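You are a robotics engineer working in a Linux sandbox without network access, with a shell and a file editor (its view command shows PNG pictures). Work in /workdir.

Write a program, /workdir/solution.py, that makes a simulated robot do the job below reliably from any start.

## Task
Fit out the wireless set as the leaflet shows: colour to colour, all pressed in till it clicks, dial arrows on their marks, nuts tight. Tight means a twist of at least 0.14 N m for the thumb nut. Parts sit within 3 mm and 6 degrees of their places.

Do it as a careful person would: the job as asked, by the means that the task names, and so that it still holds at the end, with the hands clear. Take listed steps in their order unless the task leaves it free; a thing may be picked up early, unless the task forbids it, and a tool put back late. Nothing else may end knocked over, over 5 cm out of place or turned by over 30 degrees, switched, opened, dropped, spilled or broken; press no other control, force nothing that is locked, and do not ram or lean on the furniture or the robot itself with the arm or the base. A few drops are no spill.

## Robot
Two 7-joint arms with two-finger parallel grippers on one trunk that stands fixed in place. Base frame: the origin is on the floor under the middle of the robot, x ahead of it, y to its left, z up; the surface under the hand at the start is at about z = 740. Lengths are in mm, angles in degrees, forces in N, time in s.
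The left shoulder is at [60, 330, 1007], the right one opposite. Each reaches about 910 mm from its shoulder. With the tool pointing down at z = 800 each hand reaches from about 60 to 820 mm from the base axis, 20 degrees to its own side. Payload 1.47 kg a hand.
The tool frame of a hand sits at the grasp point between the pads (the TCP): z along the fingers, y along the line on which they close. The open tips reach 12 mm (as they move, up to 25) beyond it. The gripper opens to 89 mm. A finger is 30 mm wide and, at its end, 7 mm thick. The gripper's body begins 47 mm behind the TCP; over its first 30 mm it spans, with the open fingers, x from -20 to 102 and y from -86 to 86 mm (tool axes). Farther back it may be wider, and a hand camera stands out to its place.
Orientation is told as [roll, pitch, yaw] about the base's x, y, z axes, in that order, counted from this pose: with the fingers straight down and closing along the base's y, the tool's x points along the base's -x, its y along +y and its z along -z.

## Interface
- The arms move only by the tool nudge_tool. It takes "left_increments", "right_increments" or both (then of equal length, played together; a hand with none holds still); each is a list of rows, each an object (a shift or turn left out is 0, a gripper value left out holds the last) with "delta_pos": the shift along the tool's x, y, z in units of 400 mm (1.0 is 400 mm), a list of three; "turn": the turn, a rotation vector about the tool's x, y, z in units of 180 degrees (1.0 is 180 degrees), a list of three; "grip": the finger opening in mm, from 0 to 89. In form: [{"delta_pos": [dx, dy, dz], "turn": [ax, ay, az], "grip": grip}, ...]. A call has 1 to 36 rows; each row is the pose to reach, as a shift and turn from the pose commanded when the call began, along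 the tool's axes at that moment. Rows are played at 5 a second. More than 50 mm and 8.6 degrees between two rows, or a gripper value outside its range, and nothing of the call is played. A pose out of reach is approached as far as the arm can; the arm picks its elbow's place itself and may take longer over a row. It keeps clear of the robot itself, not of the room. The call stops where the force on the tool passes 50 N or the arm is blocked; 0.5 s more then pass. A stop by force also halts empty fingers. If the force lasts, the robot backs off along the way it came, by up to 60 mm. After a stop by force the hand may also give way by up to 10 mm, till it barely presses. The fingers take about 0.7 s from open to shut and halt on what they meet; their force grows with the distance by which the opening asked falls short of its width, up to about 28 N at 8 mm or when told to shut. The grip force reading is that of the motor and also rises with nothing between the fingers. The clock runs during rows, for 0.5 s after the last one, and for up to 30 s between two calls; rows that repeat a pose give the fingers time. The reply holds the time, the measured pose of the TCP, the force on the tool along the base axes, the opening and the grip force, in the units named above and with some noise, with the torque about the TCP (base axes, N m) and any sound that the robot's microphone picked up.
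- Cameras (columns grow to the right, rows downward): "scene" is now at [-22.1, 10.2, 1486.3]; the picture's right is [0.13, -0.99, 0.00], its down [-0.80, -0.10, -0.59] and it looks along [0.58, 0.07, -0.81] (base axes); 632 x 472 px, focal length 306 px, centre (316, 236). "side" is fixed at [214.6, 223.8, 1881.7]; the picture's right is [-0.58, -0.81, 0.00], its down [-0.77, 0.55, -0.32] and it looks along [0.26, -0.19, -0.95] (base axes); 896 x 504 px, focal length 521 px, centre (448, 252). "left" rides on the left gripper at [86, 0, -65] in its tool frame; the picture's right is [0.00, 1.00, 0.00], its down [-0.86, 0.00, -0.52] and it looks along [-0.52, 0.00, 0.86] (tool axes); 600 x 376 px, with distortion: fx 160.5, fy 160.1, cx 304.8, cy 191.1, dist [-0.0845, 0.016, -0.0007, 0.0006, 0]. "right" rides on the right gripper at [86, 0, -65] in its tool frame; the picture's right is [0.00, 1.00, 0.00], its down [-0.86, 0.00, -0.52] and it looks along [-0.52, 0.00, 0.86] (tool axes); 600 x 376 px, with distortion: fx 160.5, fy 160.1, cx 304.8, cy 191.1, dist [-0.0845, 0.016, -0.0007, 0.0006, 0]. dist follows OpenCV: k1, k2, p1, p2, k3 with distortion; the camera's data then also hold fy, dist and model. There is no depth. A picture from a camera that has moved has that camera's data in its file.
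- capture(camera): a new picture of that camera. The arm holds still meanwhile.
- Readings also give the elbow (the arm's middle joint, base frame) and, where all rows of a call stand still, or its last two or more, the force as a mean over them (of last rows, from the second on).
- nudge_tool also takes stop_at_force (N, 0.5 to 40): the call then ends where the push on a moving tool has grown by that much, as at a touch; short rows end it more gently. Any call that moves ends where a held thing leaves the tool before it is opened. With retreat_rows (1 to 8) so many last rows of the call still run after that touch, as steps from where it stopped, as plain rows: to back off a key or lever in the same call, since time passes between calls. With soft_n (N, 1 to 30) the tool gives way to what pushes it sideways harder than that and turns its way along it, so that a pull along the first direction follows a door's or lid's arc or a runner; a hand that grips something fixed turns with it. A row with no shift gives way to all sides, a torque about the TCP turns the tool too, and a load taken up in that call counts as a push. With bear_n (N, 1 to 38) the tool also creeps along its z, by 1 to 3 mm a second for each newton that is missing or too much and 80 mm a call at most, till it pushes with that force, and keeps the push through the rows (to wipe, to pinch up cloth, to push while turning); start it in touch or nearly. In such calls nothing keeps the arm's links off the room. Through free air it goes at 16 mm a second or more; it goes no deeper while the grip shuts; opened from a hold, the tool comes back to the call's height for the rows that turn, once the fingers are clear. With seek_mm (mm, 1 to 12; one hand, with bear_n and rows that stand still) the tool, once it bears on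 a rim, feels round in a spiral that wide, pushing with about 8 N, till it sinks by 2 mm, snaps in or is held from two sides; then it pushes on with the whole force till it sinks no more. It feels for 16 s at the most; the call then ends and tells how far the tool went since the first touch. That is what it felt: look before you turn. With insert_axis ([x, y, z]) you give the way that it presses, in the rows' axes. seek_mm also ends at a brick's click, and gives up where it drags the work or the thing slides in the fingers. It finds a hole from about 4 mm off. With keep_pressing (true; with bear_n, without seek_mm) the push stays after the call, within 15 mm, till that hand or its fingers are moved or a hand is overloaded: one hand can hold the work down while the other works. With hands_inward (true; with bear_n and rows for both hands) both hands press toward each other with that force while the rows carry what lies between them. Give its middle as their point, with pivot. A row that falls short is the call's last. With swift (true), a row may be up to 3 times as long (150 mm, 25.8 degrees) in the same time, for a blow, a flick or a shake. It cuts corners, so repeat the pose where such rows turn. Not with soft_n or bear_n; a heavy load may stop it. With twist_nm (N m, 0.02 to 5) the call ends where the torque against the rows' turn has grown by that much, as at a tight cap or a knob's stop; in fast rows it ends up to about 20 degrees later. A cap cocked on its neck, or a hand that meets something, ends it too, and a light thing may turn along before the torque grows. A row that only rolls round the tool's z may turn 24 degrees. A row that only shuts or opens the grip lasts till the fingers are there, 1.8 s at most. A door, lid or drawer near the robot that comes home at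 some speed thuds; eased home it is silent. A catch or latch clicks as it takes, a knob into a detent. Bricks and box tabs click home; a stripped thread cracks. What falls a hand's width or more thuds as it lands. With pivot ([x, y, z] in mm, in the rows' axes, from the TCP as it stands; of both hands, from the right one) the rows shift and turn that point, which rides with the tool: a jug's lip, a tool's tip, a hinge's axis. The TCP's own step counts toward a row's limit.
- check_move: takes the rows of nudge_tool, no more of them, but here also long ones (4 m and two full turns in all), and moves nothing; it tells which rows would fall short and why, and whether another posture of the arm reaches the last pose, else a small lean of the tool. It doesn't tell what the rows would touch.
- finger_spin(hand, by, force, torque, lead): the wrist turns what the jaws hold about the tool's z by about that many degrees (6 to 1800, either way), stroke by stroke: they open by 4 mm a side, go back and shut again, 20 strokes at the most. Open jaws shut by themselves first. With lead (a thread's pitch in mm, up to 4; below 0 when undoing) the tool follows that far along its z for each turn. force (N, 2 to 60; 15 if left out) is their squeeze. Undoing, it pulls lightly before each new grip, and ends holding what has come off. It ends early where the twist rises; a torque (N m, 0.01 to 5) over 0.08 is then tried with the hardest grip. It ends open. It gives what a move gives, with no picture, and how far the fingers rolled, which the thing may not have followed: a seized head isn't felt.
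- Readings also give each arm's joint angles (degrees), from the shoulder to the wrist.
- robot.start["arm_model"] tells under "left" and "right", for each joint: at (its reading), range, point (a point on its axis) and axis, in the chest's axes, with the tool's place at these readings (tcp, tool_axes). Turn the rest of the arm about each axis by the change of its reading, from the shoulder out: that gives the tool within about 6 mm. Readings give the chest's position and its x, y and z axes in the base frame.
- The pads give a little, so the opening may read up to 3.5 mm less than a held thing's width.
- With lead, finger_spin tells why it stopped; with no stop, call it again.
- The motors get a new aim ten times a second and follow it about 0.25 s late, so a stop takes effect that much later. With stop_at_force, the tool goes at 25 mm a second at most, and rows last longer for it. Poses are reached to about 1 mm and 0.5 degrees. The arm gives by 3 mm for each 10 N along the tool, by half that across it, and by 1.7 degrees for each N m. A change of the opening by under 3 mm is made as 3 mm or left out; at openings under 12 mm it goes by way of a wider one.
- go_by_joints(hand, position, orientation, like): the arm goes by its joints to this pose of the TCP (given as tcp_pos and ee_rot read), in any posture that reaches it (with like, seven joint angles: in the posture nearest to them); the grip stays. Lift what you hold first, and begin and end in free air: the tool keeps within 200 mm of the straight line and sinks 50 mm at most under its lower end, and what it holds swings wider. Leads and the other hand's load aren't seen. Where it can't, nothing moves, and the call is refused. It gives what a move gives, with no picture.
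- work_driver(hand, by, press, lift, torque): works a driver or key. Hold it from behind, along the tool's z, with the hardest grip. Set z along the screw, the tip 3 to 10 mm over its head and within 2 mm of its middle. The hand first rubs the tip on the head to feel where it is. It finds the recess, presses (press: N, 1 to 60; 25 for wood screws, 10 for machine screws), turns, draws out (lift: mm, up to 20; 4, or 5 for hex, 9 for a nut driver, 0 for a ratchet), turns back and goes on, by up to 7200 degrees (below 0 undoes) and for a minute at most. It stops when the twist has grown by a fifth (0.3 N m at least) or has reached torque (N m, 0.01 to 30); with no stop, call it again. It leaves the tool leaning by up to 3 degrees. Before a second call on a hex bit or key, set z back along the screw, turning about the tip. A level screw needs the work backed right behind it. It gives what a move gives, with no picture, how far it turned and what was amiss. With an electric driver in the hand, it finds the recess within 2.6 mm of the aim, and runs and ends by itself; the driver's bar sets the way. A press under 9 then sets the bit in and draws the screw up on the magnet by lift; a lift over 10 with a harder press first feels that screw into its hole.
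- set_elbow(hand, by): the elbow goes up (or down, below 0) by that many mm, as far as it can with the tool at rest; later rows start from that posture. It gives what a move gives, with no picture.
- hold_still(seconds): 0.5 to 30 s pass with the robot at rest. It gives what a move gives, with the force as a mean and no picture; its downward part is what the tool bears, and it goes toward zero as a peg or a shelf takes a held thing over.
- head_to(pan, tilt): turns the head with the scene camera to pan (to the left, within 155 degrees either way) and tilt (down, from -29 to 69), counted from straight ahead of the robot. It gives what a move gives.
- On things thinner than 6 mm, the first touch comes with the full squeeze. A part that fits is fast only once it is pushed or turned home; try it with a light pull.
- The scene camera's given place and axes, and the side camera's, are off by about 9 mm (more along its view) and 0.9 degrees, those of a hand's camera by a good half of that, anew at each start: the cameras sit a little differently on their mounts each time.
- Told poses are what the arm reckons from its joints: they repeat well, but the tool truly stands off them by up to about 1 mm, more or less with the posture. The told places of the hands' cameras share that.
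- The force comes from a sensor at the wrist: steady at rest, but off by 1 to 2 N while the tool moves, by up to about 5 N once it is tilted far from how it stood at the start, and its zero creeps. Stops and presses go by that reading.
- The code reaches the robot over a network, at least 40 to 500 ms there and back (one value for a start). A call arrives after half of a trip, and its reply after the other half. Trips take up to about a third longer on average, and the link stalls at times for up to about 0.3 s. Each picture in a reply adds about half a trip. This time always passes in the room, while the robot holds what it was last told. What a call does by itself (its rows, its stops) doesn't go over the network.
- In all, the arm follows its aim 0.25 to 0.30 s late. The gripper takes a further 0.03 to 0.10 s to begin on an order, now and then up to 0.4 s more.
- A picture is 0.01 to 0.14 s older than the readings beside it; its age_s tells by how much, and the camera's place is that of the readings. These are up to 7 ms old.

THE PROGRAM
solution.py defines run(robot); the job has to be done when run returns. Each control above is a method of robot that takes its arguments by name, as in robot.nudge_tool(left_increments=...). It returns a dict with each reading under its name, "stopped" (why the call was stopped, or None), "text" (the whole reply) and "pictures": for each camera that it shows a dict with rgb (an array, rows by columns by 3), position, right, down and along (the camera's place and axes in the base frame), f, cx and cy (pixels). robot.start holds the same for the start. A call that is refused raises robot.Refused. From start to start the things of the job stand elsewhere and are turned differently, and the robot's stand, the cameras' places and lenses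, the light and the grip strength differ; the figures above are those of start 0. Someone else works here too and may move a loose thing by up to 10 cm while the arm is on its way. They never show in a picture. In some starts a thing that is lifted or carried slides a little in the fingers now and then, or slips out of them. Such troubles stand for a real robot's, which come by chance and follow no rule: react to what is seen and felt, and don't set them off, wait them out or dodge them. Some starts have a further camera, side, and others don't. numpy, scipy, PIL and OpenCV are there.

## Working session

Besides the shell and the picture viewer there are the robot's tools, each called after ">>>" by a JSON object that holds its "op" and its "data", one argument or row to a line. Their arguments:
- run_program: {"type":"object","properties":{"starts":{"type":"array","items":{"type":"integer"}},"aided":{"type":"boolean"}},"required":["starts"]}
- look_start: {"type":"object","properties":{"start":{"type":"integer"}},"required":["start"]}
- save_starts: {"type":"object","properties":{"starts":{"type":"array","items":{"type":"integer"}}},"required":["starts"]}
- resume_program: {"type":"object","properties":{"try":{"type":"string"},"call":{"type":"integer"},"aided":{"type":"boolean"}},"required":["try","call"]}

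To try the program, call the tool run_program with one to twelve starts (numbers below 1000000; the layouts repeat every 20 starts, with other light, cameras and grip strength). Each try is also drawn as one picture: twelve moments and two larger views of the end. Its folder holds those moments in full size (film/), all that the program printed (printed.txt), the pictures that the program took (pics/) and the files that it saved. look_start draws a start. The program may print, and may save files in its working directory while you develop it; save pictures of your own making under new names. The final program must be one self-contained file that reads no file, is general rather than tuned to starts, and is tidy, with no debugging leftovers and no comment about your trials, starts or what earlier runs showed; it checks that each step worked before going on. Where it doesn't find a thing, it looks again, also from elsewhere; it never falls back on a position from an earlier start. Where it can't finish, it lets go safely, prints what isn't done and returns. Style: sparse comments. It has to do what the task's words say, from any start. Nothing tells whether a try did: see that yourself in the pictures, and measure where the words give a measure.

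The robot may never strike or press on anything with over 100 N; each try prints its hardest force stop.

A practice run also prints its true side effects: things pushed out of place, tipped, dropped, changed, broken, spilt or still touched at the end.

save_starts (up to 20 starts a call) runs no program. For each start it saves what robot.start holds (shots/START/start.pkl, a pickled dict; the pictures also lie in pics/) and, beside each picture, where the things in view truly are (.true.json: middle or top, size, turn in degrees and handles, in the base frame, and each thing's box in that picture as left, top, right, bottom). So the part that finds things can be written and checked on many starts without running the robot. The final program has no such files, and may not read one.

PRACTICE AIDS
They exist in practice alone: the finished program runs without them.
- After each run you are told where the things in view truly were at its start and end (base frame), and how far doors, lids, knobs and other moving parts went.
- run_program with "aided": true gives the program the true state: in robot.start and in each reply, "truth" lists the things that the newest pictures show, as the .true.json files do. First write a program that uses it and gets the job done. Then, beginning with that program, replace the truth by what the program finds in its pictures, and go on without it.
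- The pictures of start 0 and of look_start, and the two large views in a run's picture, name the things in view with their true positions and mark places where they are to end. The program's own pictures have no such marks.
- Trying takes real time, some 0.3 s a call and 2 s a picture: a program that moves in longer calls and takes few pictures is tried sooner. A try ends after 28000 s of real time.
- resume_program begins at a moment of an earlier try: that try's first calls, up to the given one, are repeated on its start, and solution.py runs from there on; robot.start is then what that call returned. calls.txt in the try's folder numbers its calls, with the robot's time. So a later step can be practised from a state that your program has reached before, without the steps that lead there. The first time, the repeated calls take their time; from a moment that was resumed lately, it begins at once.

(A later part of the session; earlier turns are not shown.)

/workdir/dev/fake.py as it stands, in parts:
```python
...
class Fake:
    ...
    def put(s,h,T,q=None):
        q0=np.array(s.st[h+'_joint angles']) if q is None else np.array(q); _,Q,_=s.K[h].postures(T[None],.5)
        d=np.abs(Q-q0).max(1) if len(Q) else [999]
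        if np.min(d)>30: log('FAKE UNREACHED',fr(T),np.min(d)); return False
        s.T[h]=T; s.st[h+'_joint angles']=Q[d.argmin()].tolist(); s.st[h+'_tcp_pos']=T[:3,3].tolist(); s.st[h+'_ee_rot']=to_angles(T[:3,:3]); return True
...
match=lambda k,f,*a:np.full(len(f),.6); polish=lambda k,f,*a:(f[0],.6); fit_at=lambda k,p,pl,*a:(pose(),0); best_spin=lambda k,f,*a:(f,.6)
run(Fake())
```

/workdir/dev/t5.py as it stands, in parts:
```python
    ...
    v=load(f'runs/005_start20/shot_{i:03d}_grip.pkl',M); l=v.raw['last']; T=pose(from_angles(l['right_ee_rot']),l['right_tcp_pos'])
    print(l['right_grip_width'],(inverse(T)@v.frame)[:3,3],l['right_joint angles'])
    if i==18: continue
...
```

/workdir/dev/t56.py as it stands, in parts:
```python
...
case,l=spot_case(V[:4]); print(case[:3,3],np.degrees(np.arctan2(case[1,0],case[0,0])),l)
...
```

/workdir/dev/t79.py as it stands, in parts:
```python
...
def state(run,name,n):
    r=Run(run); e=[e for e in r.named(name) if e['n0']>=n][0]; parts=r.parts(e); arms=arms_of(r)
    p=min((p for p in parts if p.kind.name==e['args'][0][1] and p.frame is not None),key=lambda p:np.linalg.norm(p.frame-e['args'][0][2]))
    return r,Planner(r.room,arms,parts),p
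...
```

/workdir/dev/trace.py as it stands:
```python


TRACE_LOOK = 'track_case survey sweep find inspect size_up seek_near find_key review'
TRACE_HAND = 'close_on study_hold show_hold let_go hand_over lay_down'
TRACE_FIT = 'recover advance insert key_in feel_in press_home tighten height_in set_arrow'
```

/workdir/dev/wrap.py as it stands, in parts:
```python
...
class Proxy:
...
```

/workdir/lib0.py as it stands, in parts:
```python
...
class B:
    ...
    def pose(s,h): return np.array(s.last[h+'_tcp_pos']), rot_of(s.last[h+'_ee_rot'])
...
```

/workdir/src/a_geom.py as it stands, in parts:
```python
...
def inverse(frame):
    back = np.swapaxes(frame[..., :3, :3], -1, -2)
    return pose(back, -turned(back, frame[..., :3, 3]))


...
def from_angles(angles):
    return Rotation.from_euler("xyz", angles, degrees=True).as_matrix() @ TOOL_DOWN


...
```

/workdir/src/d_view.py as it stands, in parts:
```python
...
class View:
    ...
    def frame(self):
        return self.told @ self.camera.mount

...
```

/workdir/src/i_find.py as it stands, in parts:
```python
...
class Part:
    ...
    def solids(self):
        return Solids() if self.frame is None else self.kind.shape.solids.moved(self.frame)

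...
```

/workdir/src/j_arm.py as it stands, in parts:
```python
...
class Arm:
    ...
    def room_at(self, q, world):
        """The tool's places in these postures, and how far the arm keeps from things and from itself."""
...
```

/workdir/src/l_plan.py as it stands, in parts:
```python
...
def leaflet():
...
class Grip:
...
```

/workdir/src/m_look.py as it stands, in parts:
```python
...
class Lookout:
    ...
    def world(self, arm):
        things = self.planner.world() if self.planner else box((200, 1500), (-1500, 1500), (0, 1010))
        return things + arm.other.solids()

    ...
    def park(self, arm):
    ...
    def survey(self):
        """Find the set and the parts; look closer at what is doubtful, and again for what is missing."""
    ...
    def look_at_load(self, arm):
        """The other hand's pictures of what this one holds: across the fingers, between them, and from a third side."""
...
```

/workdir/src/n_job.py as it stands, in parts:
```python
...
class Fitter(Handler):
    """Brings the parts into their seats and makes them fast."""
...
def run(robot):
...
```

```bash
cd /workdir && cat > dev/rep1218.py <<'E'
import sys; sys.argv=['x','18']
src=open('/workdir/dev/fake.py').read().replace('run(Fake())','')
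exec(src)
F=Fake(); J=Fitter(Proxy(F)); J.survey()
seats=leaflet()
for s in seats[:5]:
    c=[p for p in J.parts if p.kind is s.kind and not p.seat]
    p=max(c,key=lambda p:p.frame[1,3]); p.seat=s; p.frame=J.room.case@s.frame
L,R=J.arms; J.park(L)
q=[40.2,12.3,7.0,97.8,-1.3,70.2,-87.7]; T=pose(from_angles([-0.3,0.2,-44.8]),[428.7,59.7,990.4])
F.put('right',T,q); F.st['right_grip_width']=23; J.state.update(F.st)
k=[p for p in J.parts if p.kind.name=='knob' and not p.seat][0]
k.frame=pose(pos=[429,59,972.]); R.load=k; R.hold=inverse(T)@k.frame; R.grasp=Grip(R,inverse(R.hold),24)
_g=F.go_by_joints
def g(hand,position,orientation,like):
    a=L.q; w=J.world(L); pts,gap=L.room_at(np.linspace(a,like,40),w); gap2=L.room_at(np.linspace(a,like,40),R.solids())[1]; gap3=L.room_at(np.linspace(a,like,40),J.planner.world())[1]
    print(hand[0],np.round(position),np.round(orientation),np.round(like),'minz %.0f gap %.0f other %.0f world %.0f'%(pts[:,2].min(),gap.min(),gap2.min(),gap3.min()))
    return _g(hand,position,orientation,like)
F.go_by_joints=g
_c2=F.capture
def c2(camera): print('CAPTURE'); return _c2(camera)
F.capture=c2
print(L.q, J.room.near)
J.look_at_load(R)
E
python dev/rep1218.py; tail -30 /tmp/fake18/log.txt | grep "~"
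```

```text
[ -17.3  -34.4   -3.1  120.8   -1.8   93.5 -140. ] 301.88627698972005
l [405. 187. 981.] [ 85.   0. 151.] [ -7.  19.  -6. 118.  55. 113. -58.] minz 981 gap 44 other 44 world 74
CAPTURE
l [ 430.  360. 1080.] [   0.    0. -135.] [-39. -24.  27. 119.  11.  83.  30.] minz 981 gap 44 other 44 world 74
l [440. 160. 952.] [-110.   -0.   49.] [-76.  38.  64. 165. 119.  83.  70.] minz 926 gap 23 other 42 world 23
CAPTURE
l [ 386.  312. 1180.] [ 0. -0. -0.] [-66. -40.  40. 104.  25. 107. 154.] minz 952 gap 27 other 42 world 27
l [ 330.  440. 1130.] [-0. -0.  0.] [-65. -40.  26. 120.  16.  97. 138.] minz 1130 gap 55 other 55 world 55
l [252. 470. 988.] [-120.   29.  163.] [ 37.  12.  -4. 164. -61. 118. 118.] minz 963 gap 37 other 37 world 37
l [347. 119. 952.] [-110.   -0.  109.] [ 75.  21.   7. 150. -84. 114.  80.] minz 952 gap 8 other 8 world 8
CAPTURE
~ no clear way
~ no clear way
~ no clear way
```

```bash
cd /workdir && cat > /tmp/s.py <<'E'
import glob,re,collections,numpy as np
cnt=collections.Counter(); zs=[]; n_show=0; runs=0; per=[]
for f in sorted(glob.glob('runs/0[12]*/log.txt')):
    if f.split('/')[1][:3]<'014': continue
    stack=[]; runs+=1; prev=''
    for l in open(f):
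        s=l.strip()
        if s.startswith('> '):
            stack.append(s.split()[1])
            if stack[-1]=='show_hold': n_show+=1; per.append(0)
        elif s.startswith(('< ','! ')) and stack: stack.pop()
        ctx='show' if 'show_hold' in stack else 'other'
        if s.startswith('#') and ' go_by' in s:
            cnt[ctx,'go']+=1
            if ctx=='show': per[-1]+=1; zs.append(float(re.search(r'\[(.*?)\]',s).group(1).split()[2]))
        if s.startswith('STRAYED'):
            a,b=[np.array(x.replace('.',' ').split(),float) for x in re.findall(r'\[(.*?)\]',s)]; o=a-b
            if np.abs(np.r_[o[[1,3,4,5,6]],o[0]+o[2],o[0]/3]).max()>15: cnt[ctx,'stray']+=1
            if np.abs(np.r_[o[[1,3,4,5,6]],o[0]+o[2],o[0]/3]).max()>60: cnt[ctx,'bigstray']+=1; print('BIG',f.split('/')[1],ctx,s)
        if s.startswith('REFUSED'): cnt[ctx,'ref']+=1
        if s.startswith('#') and re.search(r'passed|blocked|50 N|too high|overload',s) or 'met something' in s and s.startswith('~'):
            print(f.split('/')[1],stack[-3:],s[:170])
print(runs,n_show,cnt); print(np.histogram(zs,range(860,1260,20))); print(np.bincount(per))
E
python /tmp/s.py; grep -h "go_by" runs/02*/log.txt | grep -o "stopped.*" | cut -c1-70 | sort | uniq -c
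```

```text
BIG 014_start500 show STRAYED [ 81.  28. -24. 144.  57. -73. -10.] [-46. -89.  90. 157.  -4. -27.  85.]
014_start502 ['advance', 'insert', 'push'] #446 nudge r t=982 [569.4 194.5 851. ] [   0.   15. -143.] F [ 0.8  0.9 -1.2] g 34.7  row 5 (right): the arm was blocked ['heard: snap', 'stops so far: 1'] 8s
014_start503 ['advance', 'insert', 'push'] #811 nudge l t=1730 [719.3 307.2 901.5] [ -0.   0. 115.] F [1.3 0.3 1. ] g 43.2  row 5 (left): the arm was blocked ['stops so far: 1'] 9s
014_start503 ['advance', 'insert', 'push'] #1010 nudge l t=2088 [710.1 310.2 897.8] [ -1.  14. 174.] F [-0.3  0.5  1.7] g 43.2  row 5 (left): the arm was blocked ['stops so far: 2'] 7s
014_start503 ['advance', 'insert', 'push'] #1474 nudge l t=2882 [717.2 309.4 901.4] [ -1.  -1. 169.] F [-1.5  0.3  2.3] g 42.9  row 5 (left): the arm was blocked ['stops so far: 3'] 7s
014_start503 ['advance', 'insert', 'push'] #1594 nudge l t=3105 [714.6 216.1 906.4] [  0.  15. 158.] F [-0.2  1.   2.1] g 43.5  row 5 (left): the arm was blocked ['stops so far: 4'] 8s
014_start503 ['advance', 'insert', 'push'] #2362 nudge l t=4380 [719.7 118.5 893. ] [   1.   15. -142.] F [-1.5  1.7  2.8] g 43.2  row 5 (left): the arm was blocked ['stops so far: 5'] 8s
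014_start503 ['advance', 'insert', 'push'] #2590 nudge l t=4794 [726.7  36.7 914.9] [   0.   15. -173.] F [-0.4  0.4  2. ] g 42.9  row 5 (left): the arm was blocked ['stops so far: 6'] 8s
014_start503 ['advance', 'insert', 'push'] #2780 nudge r t=5140 [719.6  30.5 913.4] [  0. -30.  41.] F [1.  1.2 1.6] g 43.5  row 5 (right): the arm was blocked ['stops so far: 7'] 8s
014_start503 ['advance', 'insert', 'push'] #2833 nudge r t=5237 [721.4  29.1 912.4] [  1. -30.  55.] F [1.  1.6 0.8] g 43.5  row 5 (right): the arm was blocked ['stops so far: 8'] 8s
014_start504 ['advance', 'insert', 'push'] #888 nudge r t=1626 [598.2 281.4 883.7] [ 26.  30. -76.] F [2.  3.5 0.3] g 70.0  row 6 (right): the arm was blocked ['heard: snap', 'stops so far: 1'] 7s
014_start504 ['advance', 'insert'] #1413 go_by l t=2404 [673.3 248.8 992.3] [ 1.  1. 35.] F [-0.4  0.8 -0.9] g 42.8  stopped (left): the force on the tool passed its limit at 68 N (the re ['stops so far: 2
014_start504 ['advance', 'insert', 'push'] #2675 nudge r t=4422 [670.8  -7.  909.2] [   0.   15. -164.] F [0.5 2.2 1.9] g 42.8  row 5 (right): the arm was blocked ['stops so far: 3, the hardest at 68 N'] 8s
014_start504 ['advance', 'press_home', 'push'] #2695 nudge r t=4451 [670.8 -17.4 948.4] [  0. -24.  75.] F [-0.5 -0.6  2.5] g 0.0  row 5 (right): the arm was blocked ['stops so far: 4, the hardest at 68 N'] 9s
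014_start504 ['advance', 'press_home', 'push'] #2712 nudge r t=4477 [670.6 -11.  951.3] [   0.   12. -135.] F [-0.1 -0.8  2.5] g 0.0  row 5 (right): the arm was blocked (hand on something outside) ['stops so far: 5, t
014_start504 ['advance', 'insert', 'push'] #3004 nudge r t=4882 [669.2  -2.4 907.6] [   0.   14. -162.] F [-0.2  0.2  1.5] g 44.5  row 5 (right): the arm was blocked ['stops so far: 6, the hardest at 68 N'] 7s
014_start504 ['advance', 'press_home', 'push'] #3024 nudge r t=4913 [672.1 -16.5 948.7] [  0. -24.  75.] F [0.4 0.4 2.3] g 0.0  row 5 (right): the arm was blocked (hand on something outside) ['stops so far: 7, the har
014_start504 ['advance', 'insert', 'push'] #3089 nudge r t=5022 [671.3  -6.5 900.9] [   1.   16. -172.] F [1.5 0.  1. ] g 42.8  row 5 (right): the arm was blocked ['stops so far: 8, the hardest at 68 N'] 7s
014_start507 ['advance', 'insert', 'push'] #508 nudge r t=1279 [416.  345.5 857.1] [ -0. -33.  75.] F [ 0.   1.6 -0.2] g 13.3  row 6 (right): the arm was blocked ['heard: snap', 'stops so far: 1'] 11s
014_start509 ['advance', 'insert', 'push'] #1096 nudge l t=2085 [659.3 166.5 898.6] [  -0.   14. -178.] F [-0.6 -0.2  0.3] g 43.2  row 5 (left): the arm was blocked ['stops so far: 1'] 6s
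014_start509 ['advance', 'press_home', 'push'] #1116 nudge l t=2114 [660.6 168.2 940.5] [   0.    0. -105.] F [-3.   0.5  1.5] g 0.0  row 4 (left): the arm was blocked (hand on something outside) ['stops so far: 2'] 5
014_start509 ['advance', 'press_home', 'push'] #1135 nudge l t=2142 [661.2 168.  941.7] [  0.  -0. 135.] F [-0.3  0.2  0. ] g 0.0  row 4 (left): the arm was blocked (hand on something outside) ['stops so far: 3'] 5s
014_start509 ['advance', 'insert', 'push'] #1441 nudge l t=2596 [662.8 175.1 901.6] [  0.  15. 130.] F [-0.7  0.6 -0.4] g 43.2  row 5 (left): the arm was blocked ['stops so far: 4'] 9s
014_start509 ['advance', 'press_home', 'push'] #1462 nudge l t=2627 [662.2 166.7 942.3] [   0.    0. -105.] F [-1.3  0.   1. ] g 0.0  row 5 (left): the arm was blocked (hand on something outside) ['stops so far: 5'] 7
014_start509 ['advance', 'press_home', 'push'] #1481 nudge l t=2656 [661.8 165.3 940.4] [  0.   0. 135.] F [-2.5  0.2  1.3] g 0.0  row 4 (left): the arm was blocked (hand on something outside) ['stops so far: 6'] 6s
014_start509 ['advance', 'press_home', 'push'] #2159 nudge r t=3789 [655.6 -11.4 940.1] [   0.    0. -120.] F [-0.7  0.3  4.1] g 0.0  row 4 (right): the arm was blocked (hand on something outside) ['stops so far: 7'] 
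014_start509 ['advance', 'press_home', 'push'] #2177 nudge r t=3818 [656.3 -10.1 939.8] [ 0. -0. 90.] F [0.1 0.9 2.4] g 0.0  row 4 (right): the arm was blocked (hand on something outside) ['stops so far: 8'] 7s
014_start509 ['advance', 'inspect'] #2556 go_by l t=4312 [690.1 144.9 922.2] [ 1. -9. 56.] F [-1.   0.   1.6] g 88.7  stopped (left): the force on the tool passed its limit at 89 N (the re ['stops so far: 9
014_start510 ['advance', 'insert', 'push'] #975 nudge l t=2330 [671.1 168.3 897.4] [  -0.   14. -172.] F [ 1.  -1.2 -0.8] g 42.8  row 5 (left): the arm was blocked ['stops so far: 1'] 9s
014_start510 ['advance', 'press_home', 'push'] #997 nudge l t=2375 [673.5 166.6 939.8] [ -0.   0. 105.] F [-2.7 -0.6  2.6] g 0.0  row 4 (left): the arm was blocked (hand on something outside) ['stops so far: 2'] 9s
014_start510 ['advance', 'press_home', 'push'] #1018 nudge l t=2420 [672.8 166.8 940.1] [   0.    0. -105.] F [-1.5 -1.1  0.9] g 0.0  row 4 (left): the arm was blocked (hand on something outside) ['stops so far: 3'] 7
014_start510 ['advance', 'close_on'] #2090 nudge l t=4649 [814.   82.5 810.2] [ -1.  39. 139.] F [ 1.9 -1.1 -1. ] g 45.6  row 2 (left): the arm was blocked (forearm on something outside) ['the left forearm l
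014_start511 ['advance', 'insert', 'push'] #775 nudge l t=1663 [726.5 314.9 903.1] [  0.   0. -86.] F [1.  0.  1.5] g 42.9  row 5 (left): the arm was blocked ['stops so far: 1'] 9s
014_start511 ['advance', 'press_home', 'push'] #1062 nudge l t=2169 [724.4 224.1 940.5] [  -1.   -0. -180.] F [-0.5 -0.2  2.8] g 0.0  row 4 (left): the arm was blocked (hand on something outside) ['stops so far: 2'] 9
014_start511 ['advance', 'press_home', 'push'] #1978 nudge l t=3750 [716.9 134.4 940.8] [  -0.   12. -180.] F [-1.6 -1.   3. ] g 0.0  row 5 (left): the arm was blocked (hand on something outside) ['stops so far: 3'] 7
014_start511 ['advance', 'press_home', 'push'] #1996 nudge l t=3780 [717.3 144.5 943.6] [ -0. -24. -60.] F [-2.6  0.5  3.6] g 0.0  row 4 (left): the arm was blocked (hand on something outside) ['stops so far: 4'] 7s
014_start511 ['advance', 'press_home', 'push'] #2057 nudge l t=3882 [717.6 135.8 940.3] [ -0.  12. 165.] F [-3.5  0.5  5.6] g 0.0  row 5 (left): the arm was blocked (hand on something outside) ['stops so far: 5'] 8s
014_start511 ['advance', 'insert', 'push'] #2368 nudge l t=4307 [720.5  46.1 912.7] [  0. -15. -26.] F [-0.4  0.6  1.3] g 43.5  row 5 (left): the arm was blocked ['stops so far: 6'] 13s
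014_start511 ['advance', 'insert', 'push'] #3045 nudge r t=5493 [719.3  43.7 913.6] [ -1. -30.  28.] F [ 0.7 -0.1  0.2] g 43.5  row 5 (right): the arm was blocked ['stops so far: 7'] 8s
014_start514 ['advance', 'insert', 'push'] #971 nudge l t=1884 [733.9 223.3 898.6] [ -1.  14. 113.] F [ 4.1  0.6 -1.3] g 42.8  row 5 (left): the arm was blocked ['stops so far: 1'] 6s
014_start514 ['advance', 'press_home', 'push'] #992 nudge l t=1917 [729.1 217.1 940.5] [ -0.   0. -60.] F [ 0.5 -0.4  2.5] g 0.0  row 5 (left): the arm was blocked (hand on something outside) ['stops so far: 2'] 7s
014_start514 ['advance', 'press_home', 'push'] #1061 nudge l t=2021 [730.  219.7 941.7] [  0.  -0. -60.] F [ 3.3 -0.6  0.6] g 0.0  row 5 (left): the arm was blocked (hand on something outside) ['stops so far: 3'] 6s
014_start514 ['advance', 'press_home', 'push'] #1081 nudge l t=2051 [730.3 218.7 940.5] [ -0.   0. 150.] F [ 2.7 -0.6  1.5] g 0.0  row 5 (left): the arm was blocked (hand on something outside) ['stops so far: 4'] 6s
014_start514 ['advance', 'insert', 'push'] #1274 nudge l t=2312 [731.6 213.5 894.6] [   1.   17. -133.] F [ 4.  -1.7 -0.5] g 42.8  row 5 (left): the arm was blocked ['stops so far: 5'] 7s
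014_start514 ['advance', 'insert', 'push'] #1389 nudge l t=2488 [729.1 214.6 901.9] [   0.   15. -132.] F [ 2.9 -0.9 -0.3] g 43.2  row 5 (left): the arm was blocked ['stops so far: 6'] 9s
014_start514 ['advance', 'insert', 'push'] #1836 nudge l t=3191 [728.2 214.9 898.8] [  -1.   15. -154.] F [ 2.3  0.3 -0.5] g 42.8  row 5 (left): the arm was blocked ['stops so far: 7'] 7s
014_start514 ['advance', 'press_home', 'push'] #1857 nudge l t=3221 [732.  218.1 941.7] [  0.  -0. -60.] F [ 2.7 -0.8 -0.7] g 0.0  row 5 (left): the arm was blocked (hand on something outside) ['stops so far: 8'] 7s
014_start514 ['advance', 'press_home', 'push'] #1877 nudge l t=3249 [730.6 218.4 941.5] [ -0.   0. 150.] F [ 0.2 -0.1  4.8] g 0.0  row 5 (left): the arm was blocked (hand on something outside) ['stops so far: 9'] 6s
014_start514 ['advance', 'insert', 'push'] #2108 nudge l t=3572 [729.6 130.7 903.7] [ -0.  15. 155.] F [ 4.7 -0.3 -0.4] g 42.8  row 5 (left): the arm was blocked ['stops so far: 10'] 7s
014_start514 ['advance', 'insert', 'push'] #2149 nudge l t=3638 [730.6 132.8 901. ] [ -0.  14. 155.] F [ 4.2 -0.3 -0.1] g 42.8  row 5 (left): the arm was blocked ['stops so far: 11'] 7s
014_start514 ['advance', 'insert', 'push'] #2242 nudge l t=3788 [729.5 130.4 902.7] [ -0.  15. 136.] F [ 4.5 -1.4 -1. ] g 43.2  row 5 (left): the arm was blocked ['stops so far: 12'] 8s
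014_start514 ['advance', 'insert', 'push'] #2531 nudge l t=4214 [732.4 224.3 898.2] [  0. -14. -54.] F [ 4.7 -1.7 -1.4] g 42.8  row 5 (left): the arm was blocked ['stops so far: 13'] 6s
014_start514 ['advance', 'press_home', 'push'] #2552 nudge l t=4243 [730.5 216.7 941.7] [  0.   0. 180.] F [ 2.9 -1.4  0.8] g 0.0  row 5 (left): the arm was blocked (hand on something outside) ['stops so far: 14'] 6s
014_start514 ['advance', 'press_home', 'push'] #2571 nudge l t=4272 [729.6 216.1 940.6] [  0.   0. -90.] F [ 1.9 -1.6  0.1] g 0.0  row 5 (left): the arm was blocked (hand on something outside) ['stops so far: 15'] 6s
014_start515 ['advance', 'press_home', 'push'] #1948 nudge l t=3292 [675.1 222.2 941.5] [ -0.  -0. 150.] F [-2.4 -1.2  4.9] g 0.0  row 4 (left): the arm was blocked (hand on something outside) ['stops so far: 1'] 7s
014_start515 ['advance', 'press_home', 'push'] #1966 nudge l t=3317 [674.8 223.1 941.1] [  -0.    0. -120.] F [-3.9 -1.1  4.9] g 0.0  row 4 (left): the arm was blocked (hand on something outside) ['stops so far: 2'] 6
014_start515 ['advance', 'press_home', 'push'] #2539 nudge l t=4224 [677.3 136.4 942.2] [ -1.   0. 105.] F [-0.5 -0.4  4.8] g 0.0  row 5 (left): the arm was blocked (hand on something outside) ['stops so far: 3'] 8s
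014_start515 ['advance', 'press_home', 'push'] #2557 nudge l t=4252 [676.  134.4 941.2] [   0.    1. -135.] F [-3.  -0.5  5.7] g 0.0  row 5 (left): the arm was blocked ['stops so far: 4'] 8s
014_start515 ['advance', 'press_home', 'push'] #3078 nudge l t=4976 [677.8 132.6 941.9] [-1. -0. 60.] F [-1.  -1.6  3.8] g 0.0  row 5 (left): the arm was blocked ['stops so far: 5'] 8s
014_start515 ['advance', 'press_home', 'push'] #3096 nudge l t=5003 [674.5 135.4 941. ] [   0.    1. -135.] F [-3.9 -0.6  5.1] g 0.0  row 4 (left): the arm was blocked (hand on something outside) ['stops so far: 6'] 7
014_start515 ['advance', 'inspect'] #3188 go_by l t=5118 [700.  175.2 912.3] [ -4.  -9. -38.] F [-12.5  -2.6   4.9] g 89.1  stopped (left): the force on the tool passed its limit at 57 N (the re ['stops so 
014_start515 ['advance', 'close_on'] #3192 go_by l t=5123 [725.6 155.6 923.3] [ -0.  -8. -63.] F [-3.6  0.7  5.2] g 88.8  stopped (left): the force on the tool passed its limit at 56 N (the re ['stops so far
014_start515 ['advance', 'inspect'] #3194 go_by l t=5127 [726.6 176.6 923.3] [   2.   10. -180.] F [-1.8 -0.9  4.4] g 88.8  stopped (left): the force on the tool passed its limit at 85 N (the re ['stops so 
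014_start515 ['advance', 'inspect'] #3203 go_by l t=5137 [707.3 167.8 892.1] [  4.  18. 122.] F [-6.4  0.2  4.5] g 88.8  stopped (left): the force on the tool passed its limit at 54 N (the re ['stops so far
014_start517 ['advance', 'insert', 'push'] #1123 nudge r t=2133 [641.1 181.5 911.2] [  0.  30. 178.] F [-5.3 -3.6  1. ] g 19.1  row 5 (right): the arm was blocked ['heard: snap', 'stops so far: 1'] 9s
014_start517 ['advance', 'insert', 'push'] #1294 nudge l t=2413 [724.7 224.1 896.1] [ -0.  15. 151.] F [-1.3 -1.1  0.8] g 42.4  row 5 (left): the arm was blocked ['stops so far: 2'] 10s
014_start517 ['advance', 'press_home', 'push'] #1316 nudge l t=2451 [726.1 219.6 941.1] [  0.   0. 120.] F [-3.8 -0.1  2.6] g 0.0  row 5 (left): the arm was blocked (hand on something outside) ['stops so far: 3'] 8s
014_start517 ['advance', 'insert', 'push'] #2178 nudge r t=4004 [714.7 124.6 892.1] [   1.   30. -176.] F [-1.9 -1.2  1.2] g 42.8  row 6 (right): the arm was blocked ['stops so far: 4'] 9s
014_start517 ['advance', 'insert', 'push'] #2231 nudge l t=4099 [724.6 130.3 904.7] [  -0.   15. -148.] F [-1.8  0.  -0.7] g 43.3  row 5 (left): the arm was blocked ['stops so far: 5'] 9s
014_start517 ['advance', 'insert', 'push'] #2596 nudge l t=4720 [720.6 -46.7 904.3] [ -0.  29. 169.] F [-1.9 -0.5 -0.5] g 42.4  row 6 (left): the arm was blocked ['stops so far: 6'] 8s
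014_start517 ['advance', 'press_home', 'push'] #2617 nudge r t=4758 [718.  -45.6 950.8] [  0. -24. -15.] F [-0.3  0.   1. ] g 0.0  row 5 (right): the arm was blocked ['stops so far: 7'] 7s
014_start519 ['advance', 'insert', 'push'] #1140 nudge l t=2251 [721.7 282.6 903.1] [ 0.  0. 92.] F [ 0.2  0.  -0.3] g 43.3  row 5 (left): the arm was blocked ['stops so far: 1'] 9s
014_start519 ['advance', 'insert', 'push'] #1666 nudge l t=3137 [723.3 108.5 892.5] [ -0.  13. 138.] F [-1.  -0.6  0.6] g 42.8  row 6 (left): the arm was blocked ['stops so far: 2'] 9s
014_start519 ['advance', 'insert', 'push'] #1886 nudge l t=3467 [719.1  13.7 911. ] [  0.  15. 159.] F [0.9 0.2 0.1] g 43.3  row 5 (left): the arm was blocked ['stops so far: 3'] 8s
014_start519 ['advance', 'insert', 'push'] #2075 nudge l t=3799 [719.4  12.6 911. ] [  0.  31. 176.] F [ 0.4 -0.2  0. ] g 43.7  row 5 (left): the arm was blocked ['stops so far: 4'] 8s
014_start519 ['advance', 'insert', 'push'] #2459 nudge l t=4376 [724.6  12.5 914.8] [ -0.  16. 124.] F [-0.1  0.3  0. ] g 43.3  row 5 (left): the arm was blocked ['stops so far: 5'] 8s
< truncated lines 77-6200 >
...d: snap', 'stops so far: 2, the hardest at 50 N'] 5s
020_start925 ['insert', 'key_in', 'push'] #1774 nudge l t=3247 [719.    9.1 908.1] [  0.  16. 152.] F [ 2.  -2.4 -0.5] g 42.8   ['stops so far: 2, the hardest at 50 N'] 4s
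020_start925 ['advance', 'let_go'] #1775 nudge l t=3249 [719.    9.5 907.8] [  0.  16. 152.] F [ 1.  -0.8 -0.7] g 58.0   ['stops so far: 2, the hardest at 50 N'] 2s
020_start925 ['advance', 'let_go'] #1776 nudge l t=3250 [716.6  10.9 917.1] [  0.  16. 152.] F [ 0.9 -0.7 -0.7] g 58.0   ['stops so far: 2, the hardest at 50 N'] 1s
020_start925 ['advance', 'let_go'] #1777 nudge l t=3252 [706.8  16.  955.3] [  0.  16. 152.] F [ 1.3 -0.7 -0.5] g 58.0   ['stops so far: 2, the hardest at 50 N'] 1s
020_start925 [] #1778 go_by l t=3255 [ 330.8  439.9 1130.2] [ -0.   0. -90.] F [ 1.4 -0.4 -0.6] g 58.0   ['stops so far: 2, the hardest at 50 N'] 2s
BIG 021_start1000 other STRAYED [-26.  34.  41. 135. -57. -55. -34.] [ -56.   78.   88.  146.   -0.  -27. -116.]
021_start1004 ['insert', 'feel_in', 'push'] #1138 nudge r t=2355 [589.5 224.  914.1] [ -1.  30. 178.] F [0.1 0.1 1.5] g 19.2  row 5 (right): the arm was blocked ['stops so far: 1'] 7s
BIG 021_start1005 show STRAYED [-36.  59.  63. 160. 156. 110.  34.] [ -53.  -41.  116.  156. -128.   80.  110.]
BIG 021_start1005 show STRAYED [  6.  68.  41. 130. 165. 124. 112.] [  71.   50.   -9.  127. -134.  108.  158.]
021_start1011 ['advance', 'press_home', 'push'] #295 nudge l t=770 [653.3 157.  860.6] [ -0.  -0. -75.] F [-0.5  0.3  1.3] g 0.0  row 4 (left): the arm was blocked (hand on something outside) ['stops so far: 1'] 4s
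021_start1011 ['advance', 'press_home', 'push'] #313 nudge l t=798 [652.9 157.1 860.5] [ -0.  -0. -75.] F [-1.3  1.5  3.9] g 0.0  row 4 (left): the arm was blocked (hand on something outside) ['stops so far: 2'] 3s
BIG 021_start1018 show STRAYED [-75.  35.  61. 148. -85. -52. -86.] [  81.  -81.  -89.  164.  -16.   -6. -165.]
024_start1130 ['lay_down', 'study_hold', 'show_hold'] #250 go_by r t=465 [498.  -40.1 879.7] [-14.  84. -93.] F [-0.3  1.  -0.1] g 88.8  stopped (right): the force on the tool passed its limit at 50 N (the r ['stops so far: 
024_start1130 ['lay_down', 'study_hold', 'show_hold'] #251 go_by r t=468 [ 329.7 -439.9 1130.2] [   0.    0. -120.] F [ 0.1  0.1 -0.7] g 88.8   ['stops so far: 1, the hardest at 50 N'] 3s
024_start1130 ['lay_down', 'study_hold', 'show_hold'] #252 go_by r t=471 [567.  -26.4 913.8] [  0.  61. -40.] F [-0.4  0.7 -0.5] g 88.8   ['stops so far: 1, the hardest at 50 N'] 4s
024_start1130 ['lay_down', 'study_hold', 'show_hold'] #254 go_by r t=477 [ 329.4 -440.5 1129.6] [   0.    0. -120.] F [ 0.1  0.2 -0.2] g 88.8   ['stops so far: 1, the hardest at 50 N'] 7s
024_start1130 ['lay_down', 'study_hold', 'show_hold'] #255 go_by r t=481 [ 429.1 -361.  1079.9] [ -0.   0. -90.] F [ 0.1 -0.1 -0.3] g 88.8   ['stops so far: 1, the hardest at 50 N'] 3s
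024_start1130 ['lay_down', 'study_hold', 'show_hold'] #256 go_by r t=484 [382.  -75.7 904.6] [-110.   -0.  169.] F [-0.8  0.9  0. ] g 88.8   ['stops so far: 1, the hardest at 50 N'] 4s
024_start1130 ['lay_down', 'study_hold', 'show_hold'] #258 go_by r t=491 [ 430.4 -360.6 1080. ] [  -0.    0. -135.] F [ 0.  -0.2 -0.3] g 88.8   ['stops so far: 1, the hardest at 50 N'] 7s
024_start1130 ['lay_down', 'study_hold', 'show_hold'] #259 go_by r t=493 [ 329.8 -440.3 1130.4] [  0.  -0. 150.] F [ 0.1  0.2 -0.3] g 88.8   ['stops so far: 1, the hardest at 50 N'] 3s
024_start1130 ['advance', 'lay_down'] #261 go_by l t=498 [499.  348.6 968.8] [ -0.  60. -75.] F [ 0.1 -1.3  0.1] g 42.9   ['stops so far: 1, the hardest at 50 N'] 4s
024_start1130 ['advance', 'lay_down'] #262 go_by l t=500 [503.4 410.3 874.9] [  0.  60. -75.] F [ 0.3 -1.4  0.3] g 42.9   ['stops so far: 1, the hardest at 50 N'] 3s
024_start1130 ['advance', 'lay_down'] #263 nudge l t=502 [503.3 409.8 859.6] [  0.  60. -75.] F [ 0.1 -1.5  0.3] g 42.9   ['stops so far: 1, the hardest at 50 N'] 2s
024_start1130 ['advance', 'lay_down'] #264 nudge l t=503 [503.6 410.  860.3] [  0.  60. -75.] F [ 0.  -1.3  0.4] g 42.9   ['stops so far: 1, the hardest at 50 N'] 1s
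024_start1130 ['advance', 'lay_down'] #265 nudge l t=504 [503.6 410.2 847.9] [  0.  60. -75.] F [ 0.2 -1.3  0.4] g 42.9 {'stop_at_force': 4}  ['stops so far: 1, the hardest at 50 N'] 2s
024_start1130 ['advance', 'lay_down'] #266 nudge l t=507 [503.9 409.7 841.9] [  0.  60. -75.] F [ 0.1 -1.4  0.9] g 42.9 {'stop_at_force': 3} row 8 (left): the force on the tool changed by as much as was asked
024_start1130 ['advance', 'lay_down', 'let_go'] #267 nudge l t=508 [503.8 409.7 841.8] [  0.  60. -75.] F [ 0.  -1.4  0.8] g 57.9   ['stops so far: 1, the hardest at 50 N'] 2s
024_start1130 ['advance', 'lay_down', 'let_go'] #268 nudge l t=510 [505.5 402.3 847.7] [  0.  60. -75.] F [ 0.2 -1.3  0.9] g 57.9   ['stops so far: 1, the hardest at 50 N'] 1s
024_start1130 ['advance', 'lay_down', 'let_go'] #269 nudge l t=512 [513.1 373.8 872.7] [  0.  60. -75.] F [ 0.1 -1.5  0.6] g 57.9   ['stops so far: 1, the hardest at 50 N'] 2s
024_start1130 ['advance', 'lay_down', 'let_go'] #270 nudge l t=513 [514.2 372.7 874.9] [  0.  60. -75.] F [ 0.1 -1.2  0.7] g 57.9   ['stops so far: 1, the hardest at 50 N'] 1s
024_start1130 ['advance', 'inspect'] #271 nudge l t=515 [514.1 372.8 874.8] [  0.  60. -75.] F [ 0.2 -1.4  0.8] g 88.8   ['stops so far: 1, the hardest at 50 N'] 1s
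024_start1130 ['advance', 'inspect'] #272 go_by l t=517 [ 504.5  413.2 1003.5] [  0.  11. -60.] F [-0.1 -0.3  0.2] g 88.8   ['stops so far: 1, the hardest at 50 N'] 1s
024_start1130 ['advance', 'inspect'] #273 go_by l t=518 [504.7 413.2 893.4] [  0.  11. -60.] F [-0.1 -0.2 -0.1] g 88.8   ['stops so far: 1, the hardest at 50 N'] 1s
024_start1130 ['advance', 'inspect'] #275 go_by l t=521 [ 429.5    0.2 1079.8] [  -0.    0. -180.] F [0.3 0.1 0. ] g 88.8   ['stops so far: 1, the hardest at 50 N'] 2s
024_start1130 ['advance', 'inspect'] #276 go_by l t=524 [547.2 395.2 856.4] [  0.  -9. 150.] F [ 0.  -0.3  0.2] g 88.8   ['stops so far: 1, the hardest at 50 N'] 2s
024_start1130 ['advance', 'inspect'] #278 go_by l t=527 [478.4 244.3 933.1] [  0. -24.  60.] F [ 1.1 -0.3  0.2] g 88.8   ['stops so far: 1, the hardest at 50 N'] 2s
024_start1130 ['advance', 'inspect'] #279 go_by l t=529 [478.7 383.2 883.9] [ -0. -24.  60.] F [0.9 0.  0.1] g 88.8   ['stops so far: 1, the hardest at 50 N'] 1s
024_start1130 ['advance', 'find_key'] #281 go_by l t=533 [ 429.6  359.4 1079.9] [  0.   0. 135.] F [0.2 0.1 0.1] g 88.8   ['stops so far: 1, the hardest at 50 N'] 2s
024_start1130 ['advance', 'find_key'] #282 go_by l t=535 [550.2 447.4 834.1] [   0.   -9. -150.] F [-0.4 -0.2  0. ] g 88.8   ['stops so far: 1, the hardest at 50 N'] 2s
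024_start1130 ['advance', 'find_key'] #284 go_by l t=538 [550.5 447.4 883.8] [   0.   -9. -150.] F [-0.1  0.1  0.2] g 88.8   ['stops so far: 1, the hardest at 50 N'] 2s
024_start1130 ['advance', 'find_key'] #285 go_by l t=540 [ 429.7  180.1 1080.4] [  -0.   -0. -135.] F [0.  0.1 0. ] g 88.8   ['stops so far: 1, the hardest at 50 N'] 2s
024_start1130 ['advance', 'find_key'] #286 go_by l t=543 [426.6 365.7 833.3] [ -0.  -9. -35.] F [0.1 0.4 0.3] g 88.8   ['stops so far: 1, the hardest at 50 N'] 2s
024_start1130 ['advance', 'close_on'] #288 go_by l t=546 [438.5 306.9 943.8] [ -0.  -9. -35.] F [0.2 0.1 0. ] g 88.8   ['stops so far: 1, the hardest at 50 N'] 2s
024_start1130 ['advance', 'close_on'] #289 go_by l t=549 [595.9 451.5 999.3] [ 38.  30. -99.] F [1.7 0.2 0.4] g 88.8   ['stops so far: 1, the hardest at 50 N'] 2s
024_start1130 ['advance', 'close_on'] #290 go_by l t=551 [474.9 431.4 883.8] [ -0.  30. 156.] F [0.8 0.4 0.3] g 88.8   ['stops so far: 1, the hardest at 50 N'] 2s
024_start1130 ['advance', 'close_on'] #292 nudge l t=554 [485.1 427.  863.7] [  0.  30. 156.] F [0.8 0.5 0.2] g 62.7   ['stops so far: 1, the hardest at 50 N'] 1s
024_start1130 ['advance', 'close_on'] #293 nudge l t=556 [495.4 422.4 844.3] [  0.  30. 156.] F [0.9 0.4 0.2] g 62.7 {'stop_at_force': 7}  ['stops so far: 1, the hardest at 50 N'] 1s
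024_start1130 ['advance', 'close_on'] #294 nudge l t=558 [495.4 422.4 844.7] [  0.  30. 156.] F [0.9 0.4 0.2] g 43.5   ['stops so far: 1, the hardest at 50 N'] 3s
024_start1130 ['advance'] #295 nudge l t=560 [495.9 422.1 856.4] [  0.  30. 156.] F [ 1.   0.3 -0.4] g 43.5   ['stops so far: 1, the hardest at 50 N'] 2s
024_start1130 ['advance'] #296 nudge l t=561 [496.1 421.7 899.6] [ -0.  30. 156.] F [ 0.8  0.6 -0.3] g 43.5   ['stops so far: 1, the hardest at 50 N'] 2s
024_start1130 ['advance', 'insert'] #298 go_by l t=564 [ 630.4  408.6 1050.9] [-35.  48. 140.] F [1.6 0.2 0. ] g 43.5   ['stops so far: 1, the hardest at 50 N'] 2s
024_start1130 ['advance', 'insert'] #300 go_by l t=566 [ 652.2  410.8 1125.2] [-48.  51. 138.] F [ 1.7  0.2 -0.2] g 43.5   ['stops so far: 1, the hardest at 50 N'] 3s
024_start1130 ['advance', 'insert'] #301 go_by l t=569 [ 646.1  416.6 1175.6] [-48.  52. 144.] F [ 2.  -0.1  0.3] g 43.5   ['stops so far: 1, the hardest at 50 N'] 2s
024_start1130 ['advance', 'insert'] #302 go_by l t=571 [ 488.9  281.5 1179.7] [  0.  30. 156.] F [ 1.   0.7 -0.4] g 43.5   ['stops so far: 1, the hardest at 50 N'] 3s
024_start1130 ['advance', 'insert'] #303 go_by l t=574 [ 668.4 -102.2  951. ] [  0.  30. 154.] F [ 0.6  0.4 -0.5] g 43.5   ['stops so far: 1, the hardest at 50 N'] 3s
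024_start1130 ['advance', 'insert'] #304 nudge l t=575 [ 669.2 -101.9  936.6] [ -0.  30. 154.] F [ 1.1  0.5 -0.2] g 43.5   ['stops so far: 1, the hardest at 50 N'] 2s
024_start1130 ['insert', 'study_hold', 'show_hold'] #306 go_by l t=578 [480.6  30.8 989.9] [  0.  30. 140.] F [ 0.8  0.6 -0.4] g 43.5   ['stops so far: 1, the hardest at 50 N'] 6s
024_start1130 ['insert', 'study_hold', 'show_hold'] #307 go_by r t=581 [ 456.5 -121.2 1103.4] [-34. -68. 114.] F [-0.6  0.6 -0.2] g 88.8   ['stops so far: 1, the hardest at 50 N'] 3s
024_start1130 ['insert', 'study_hold', 'show_hold'] #308 go_by r t=584 [485.7 -81.8 954.7] [ 85.   0. -49.] F [-0.5  0.5 -0.1] g 88.8   ['stops so far: 1, the hardest at 50 N'] 3s
024_start1130 ['insert', 'study_hold', 'show_hold'] #310 go_by r t=588 [ 456.6 -120.1 1101.7] [-34. -68. 114.] F [ 0.1  0.7 -0.6] g 88.8   ['stops so far: 1, the hardest at 50 N'] 3s
024_start1130 ['insert', 'study_hold', 'show_hold'] #311 go_by r t=590 [ 329.9 -440.3 1131. ] [ -0.   0. 150.] F [ 0.4  0.5 -0.6] g 88.8   ['stops so far: 1, the hardest at 50 N'] 3s
024_start1130 ['insert', 'study_hold', 'show_hold'] #312 go_by r t=593 [496.8 -93.3 999. ] [ -60.    0. -131.] F [-0.2  0.9 -0.3] g 88.8   ['stops so far: 1, the hardest at 50 N'] 3s
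024_start1130 ['insert', 'study_hold', 'show_hold'] #314 go_by r t=597 [ 331.1 -439.2 1129.9] [   0.    0. -120.] F [ 0.2  0.  -0.5] g 88.8   ['stops so far: 1, the hardest at 50 N'] 4s
024_start1130 ['insert', 'study_hold', 'show_hold'] #315 go_by r t=601 [413.  -52.  925.7] [-110.   -0. -171.] F [-0.5  1.  -0.2] g 88.8   ['stops so far: 1, the hardest at 50 N'] 4s
024_start1130 ['insert', 'study_hold', 'show_hold'] #317 go_by r t=604 [ 330.3 -440.1 1130.4] [  0.   0. -90.] F [ 0.3  0.1 -0.6] g 88.8   ['stops so far: 1, the hardest at 50 N'] 3s
024_start1130 ['advance', 'insert'] #319 go_by l t=608 [ 669.1 -101.9  951.7] [ -0.  30. 155.] F [ 1.   0.7 -0.8] g 43.5   ['stops so far: 1, the hardest at 50 N'] 5s
024_start1130 ['advance', 'insert'] #320 nudge l t=610 [ 669.2 -102.   936.7] [ -0.  30. 155.] F [ 1.   0.8 -0.9] g 43.5   ['stops so far: 1, the hardest at 50 N'] 3s
024_start1130 ['advance', 'insert'] #321 nudge l t=611 [ 668.2 -102.1  936.1] [ -0.  30. 155.] F [ 1.1  0.7 -0.8] g 43.5   ['stops so far: 1, the hardest at 50 N'] 3s
024_start1130 ['advance', 'insert', 'key_in'] #322 nudge l t=612 [ 668.6 -102.2  930.4] [ -0.  30. 155.] F [ 1.2  0.7 -0.7] g 43.5   ['stops so far: 1, the hardest at 50 N'] 4s
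024_start1130 ['advance', 'insert', 'key_in'] #323 nudge l t=616 [ 668.4 -102.2  918.4] [ -0.  30. 155.] F [1.3 0.8 0.8] g 43.5 {'stop_at_force': 5} row 15 (left): the force on the tool changed by as much as was aske
024_start1130 ['insert', 'key_in', 'push'] #324 nudge l t=618 [ 668.5 -102.3  917.9] [ -0.  30. 155.] F [-0.2  1.8  5. ] g 43.5   ['stops so far: 1, the hardest at 50 N'] 5s
024_start1130 ['insert', 'key_in', 'push'] #325 nudge l t=620 [ 667.3 -101.8  911.6] [ -0.  30. 155.] F [0.6 0.9 6.9] g 43.5   ['stops so far: 1, the hardest at 50 N'] 6s
024_start1130 ['insert', 'key_in', 'push'] #326 nudge l t=621 [ 667.8 -102.   911.7] [  0.  30. 155.] F [1.8 0.5 0.9] g 43.5   ['stops so far: 1, the hardest at 50 N'] 3s
024_start1130 ['insert', 'key_in', 'push'] #327 nudge l t=623 [ 667.8 -102.1  912. ] [  0.  30. 155.] F [-0.6  2.   5.9] g 43.5   ['stops so far: 1, the hardest at 50 N'] 5s
024_start1130 ['insert', 'key_in', 'push'] #328 nudge l t=625 [ 668.6 -102.1  910.8] [  0.  30. 155.] F [-1.1  2.4 12.5] g 43.5   ['stops so far: 1, the hardest at 50 N'] 6s
024_start1130 ['insert', 'key_in', 'push'] #329 nudge l t=627 [ 667.4 -102.6  906.1] [ -0.  31. 155.] F [ 2.6 -0.8 14.4] g 43.5   ['heard: snap', 'stops so far: 1, the hardest at 50 N'] 6s
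024_start1130 ['insert', 'key_in', 'push'] #330 nudge l t=628 [ 667.8 -102.7  906.2] [ -0.  30. 155.] F [1.7 0.4 0.6] g 43.5   ['stops so far: 1, the hardest at 50 N'] 5s
024_start1130 ['advance', 'let_go'] #331 nudge l t=630 [ 667.9 -102.7  906.1] [  0.  30. 155.] F [ 1.   0.7 -0.3] g 57.3   ['stops so far: 1, the hardest at 50 N'] 3s
024_start1130 ['advance', 'let_go'] #332 nudge l t=631 [662.8 -99.7 915. ] [  0.  30. 155.] F [ 0.9  0.9 -0.2] g 57.3   ['stops so far: 1, the hardest at 50 N'] 1s
024_start1130 ['advance', 'let_go'] #333 nudge l t=633 [644.4 -91.6 948.7] [  0.  30. 155.] F [ 1.2  0.7 -0.6] g 57.3   ['stops so far: 1, the hardest at 50 N'] 1s
024_start1130 [] #334 go_by l t=635 [ 588.5  265.1 1080.2] [   4.   15. -160.] F [ 0.8  0.7 -0.3] g 57.3   ['stops so far: 1, the hardest at 50 N'] 1s
024_start1130 [] #335 go_by l t=636 [ 329.9  440.  1130.2] [   0.    0. -120.] F [ 0.4  0.2 -0.4] g 57.3   ['stops so far: 1, the hardest at 50 N'] 1s
81 1105 Counter({('other', 'go'): 38646, ('show', 'go'): 8497, ('other', 'ref'): 445, ('show', 'ref'): 252, ('other', 'stray'): 16, ('show', 'stray'): 16, ('show', 'bigstray'): 5, ('other', 'bigstray'): 5})
(array([ 109,  209,  373,  524,  448,  821, 2159,  659,  427,  287,  286,
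        332,  121, 1354,   49,   39,   56,   46,   18]), array([ 860,  880,  900,  920,  940,  960,  980, 1000, 1020, 1040, 1060,
       1080, 1100, 1120, 1140, 1160, 1180, 1200, 1220, 1240]))
[  0  25   2  17 110 187 161 135 127  85  60  45  27  32  14  23  21  13
   7   3   4   3   2   1   1]
      1 stopped (left): the held thing left the tool  2s
      1 stopped (left): the held thing left the tool ['heard: thud'] 2s
      1 stopped (right): the force on the tool passed its limit at 50 N (the r
```

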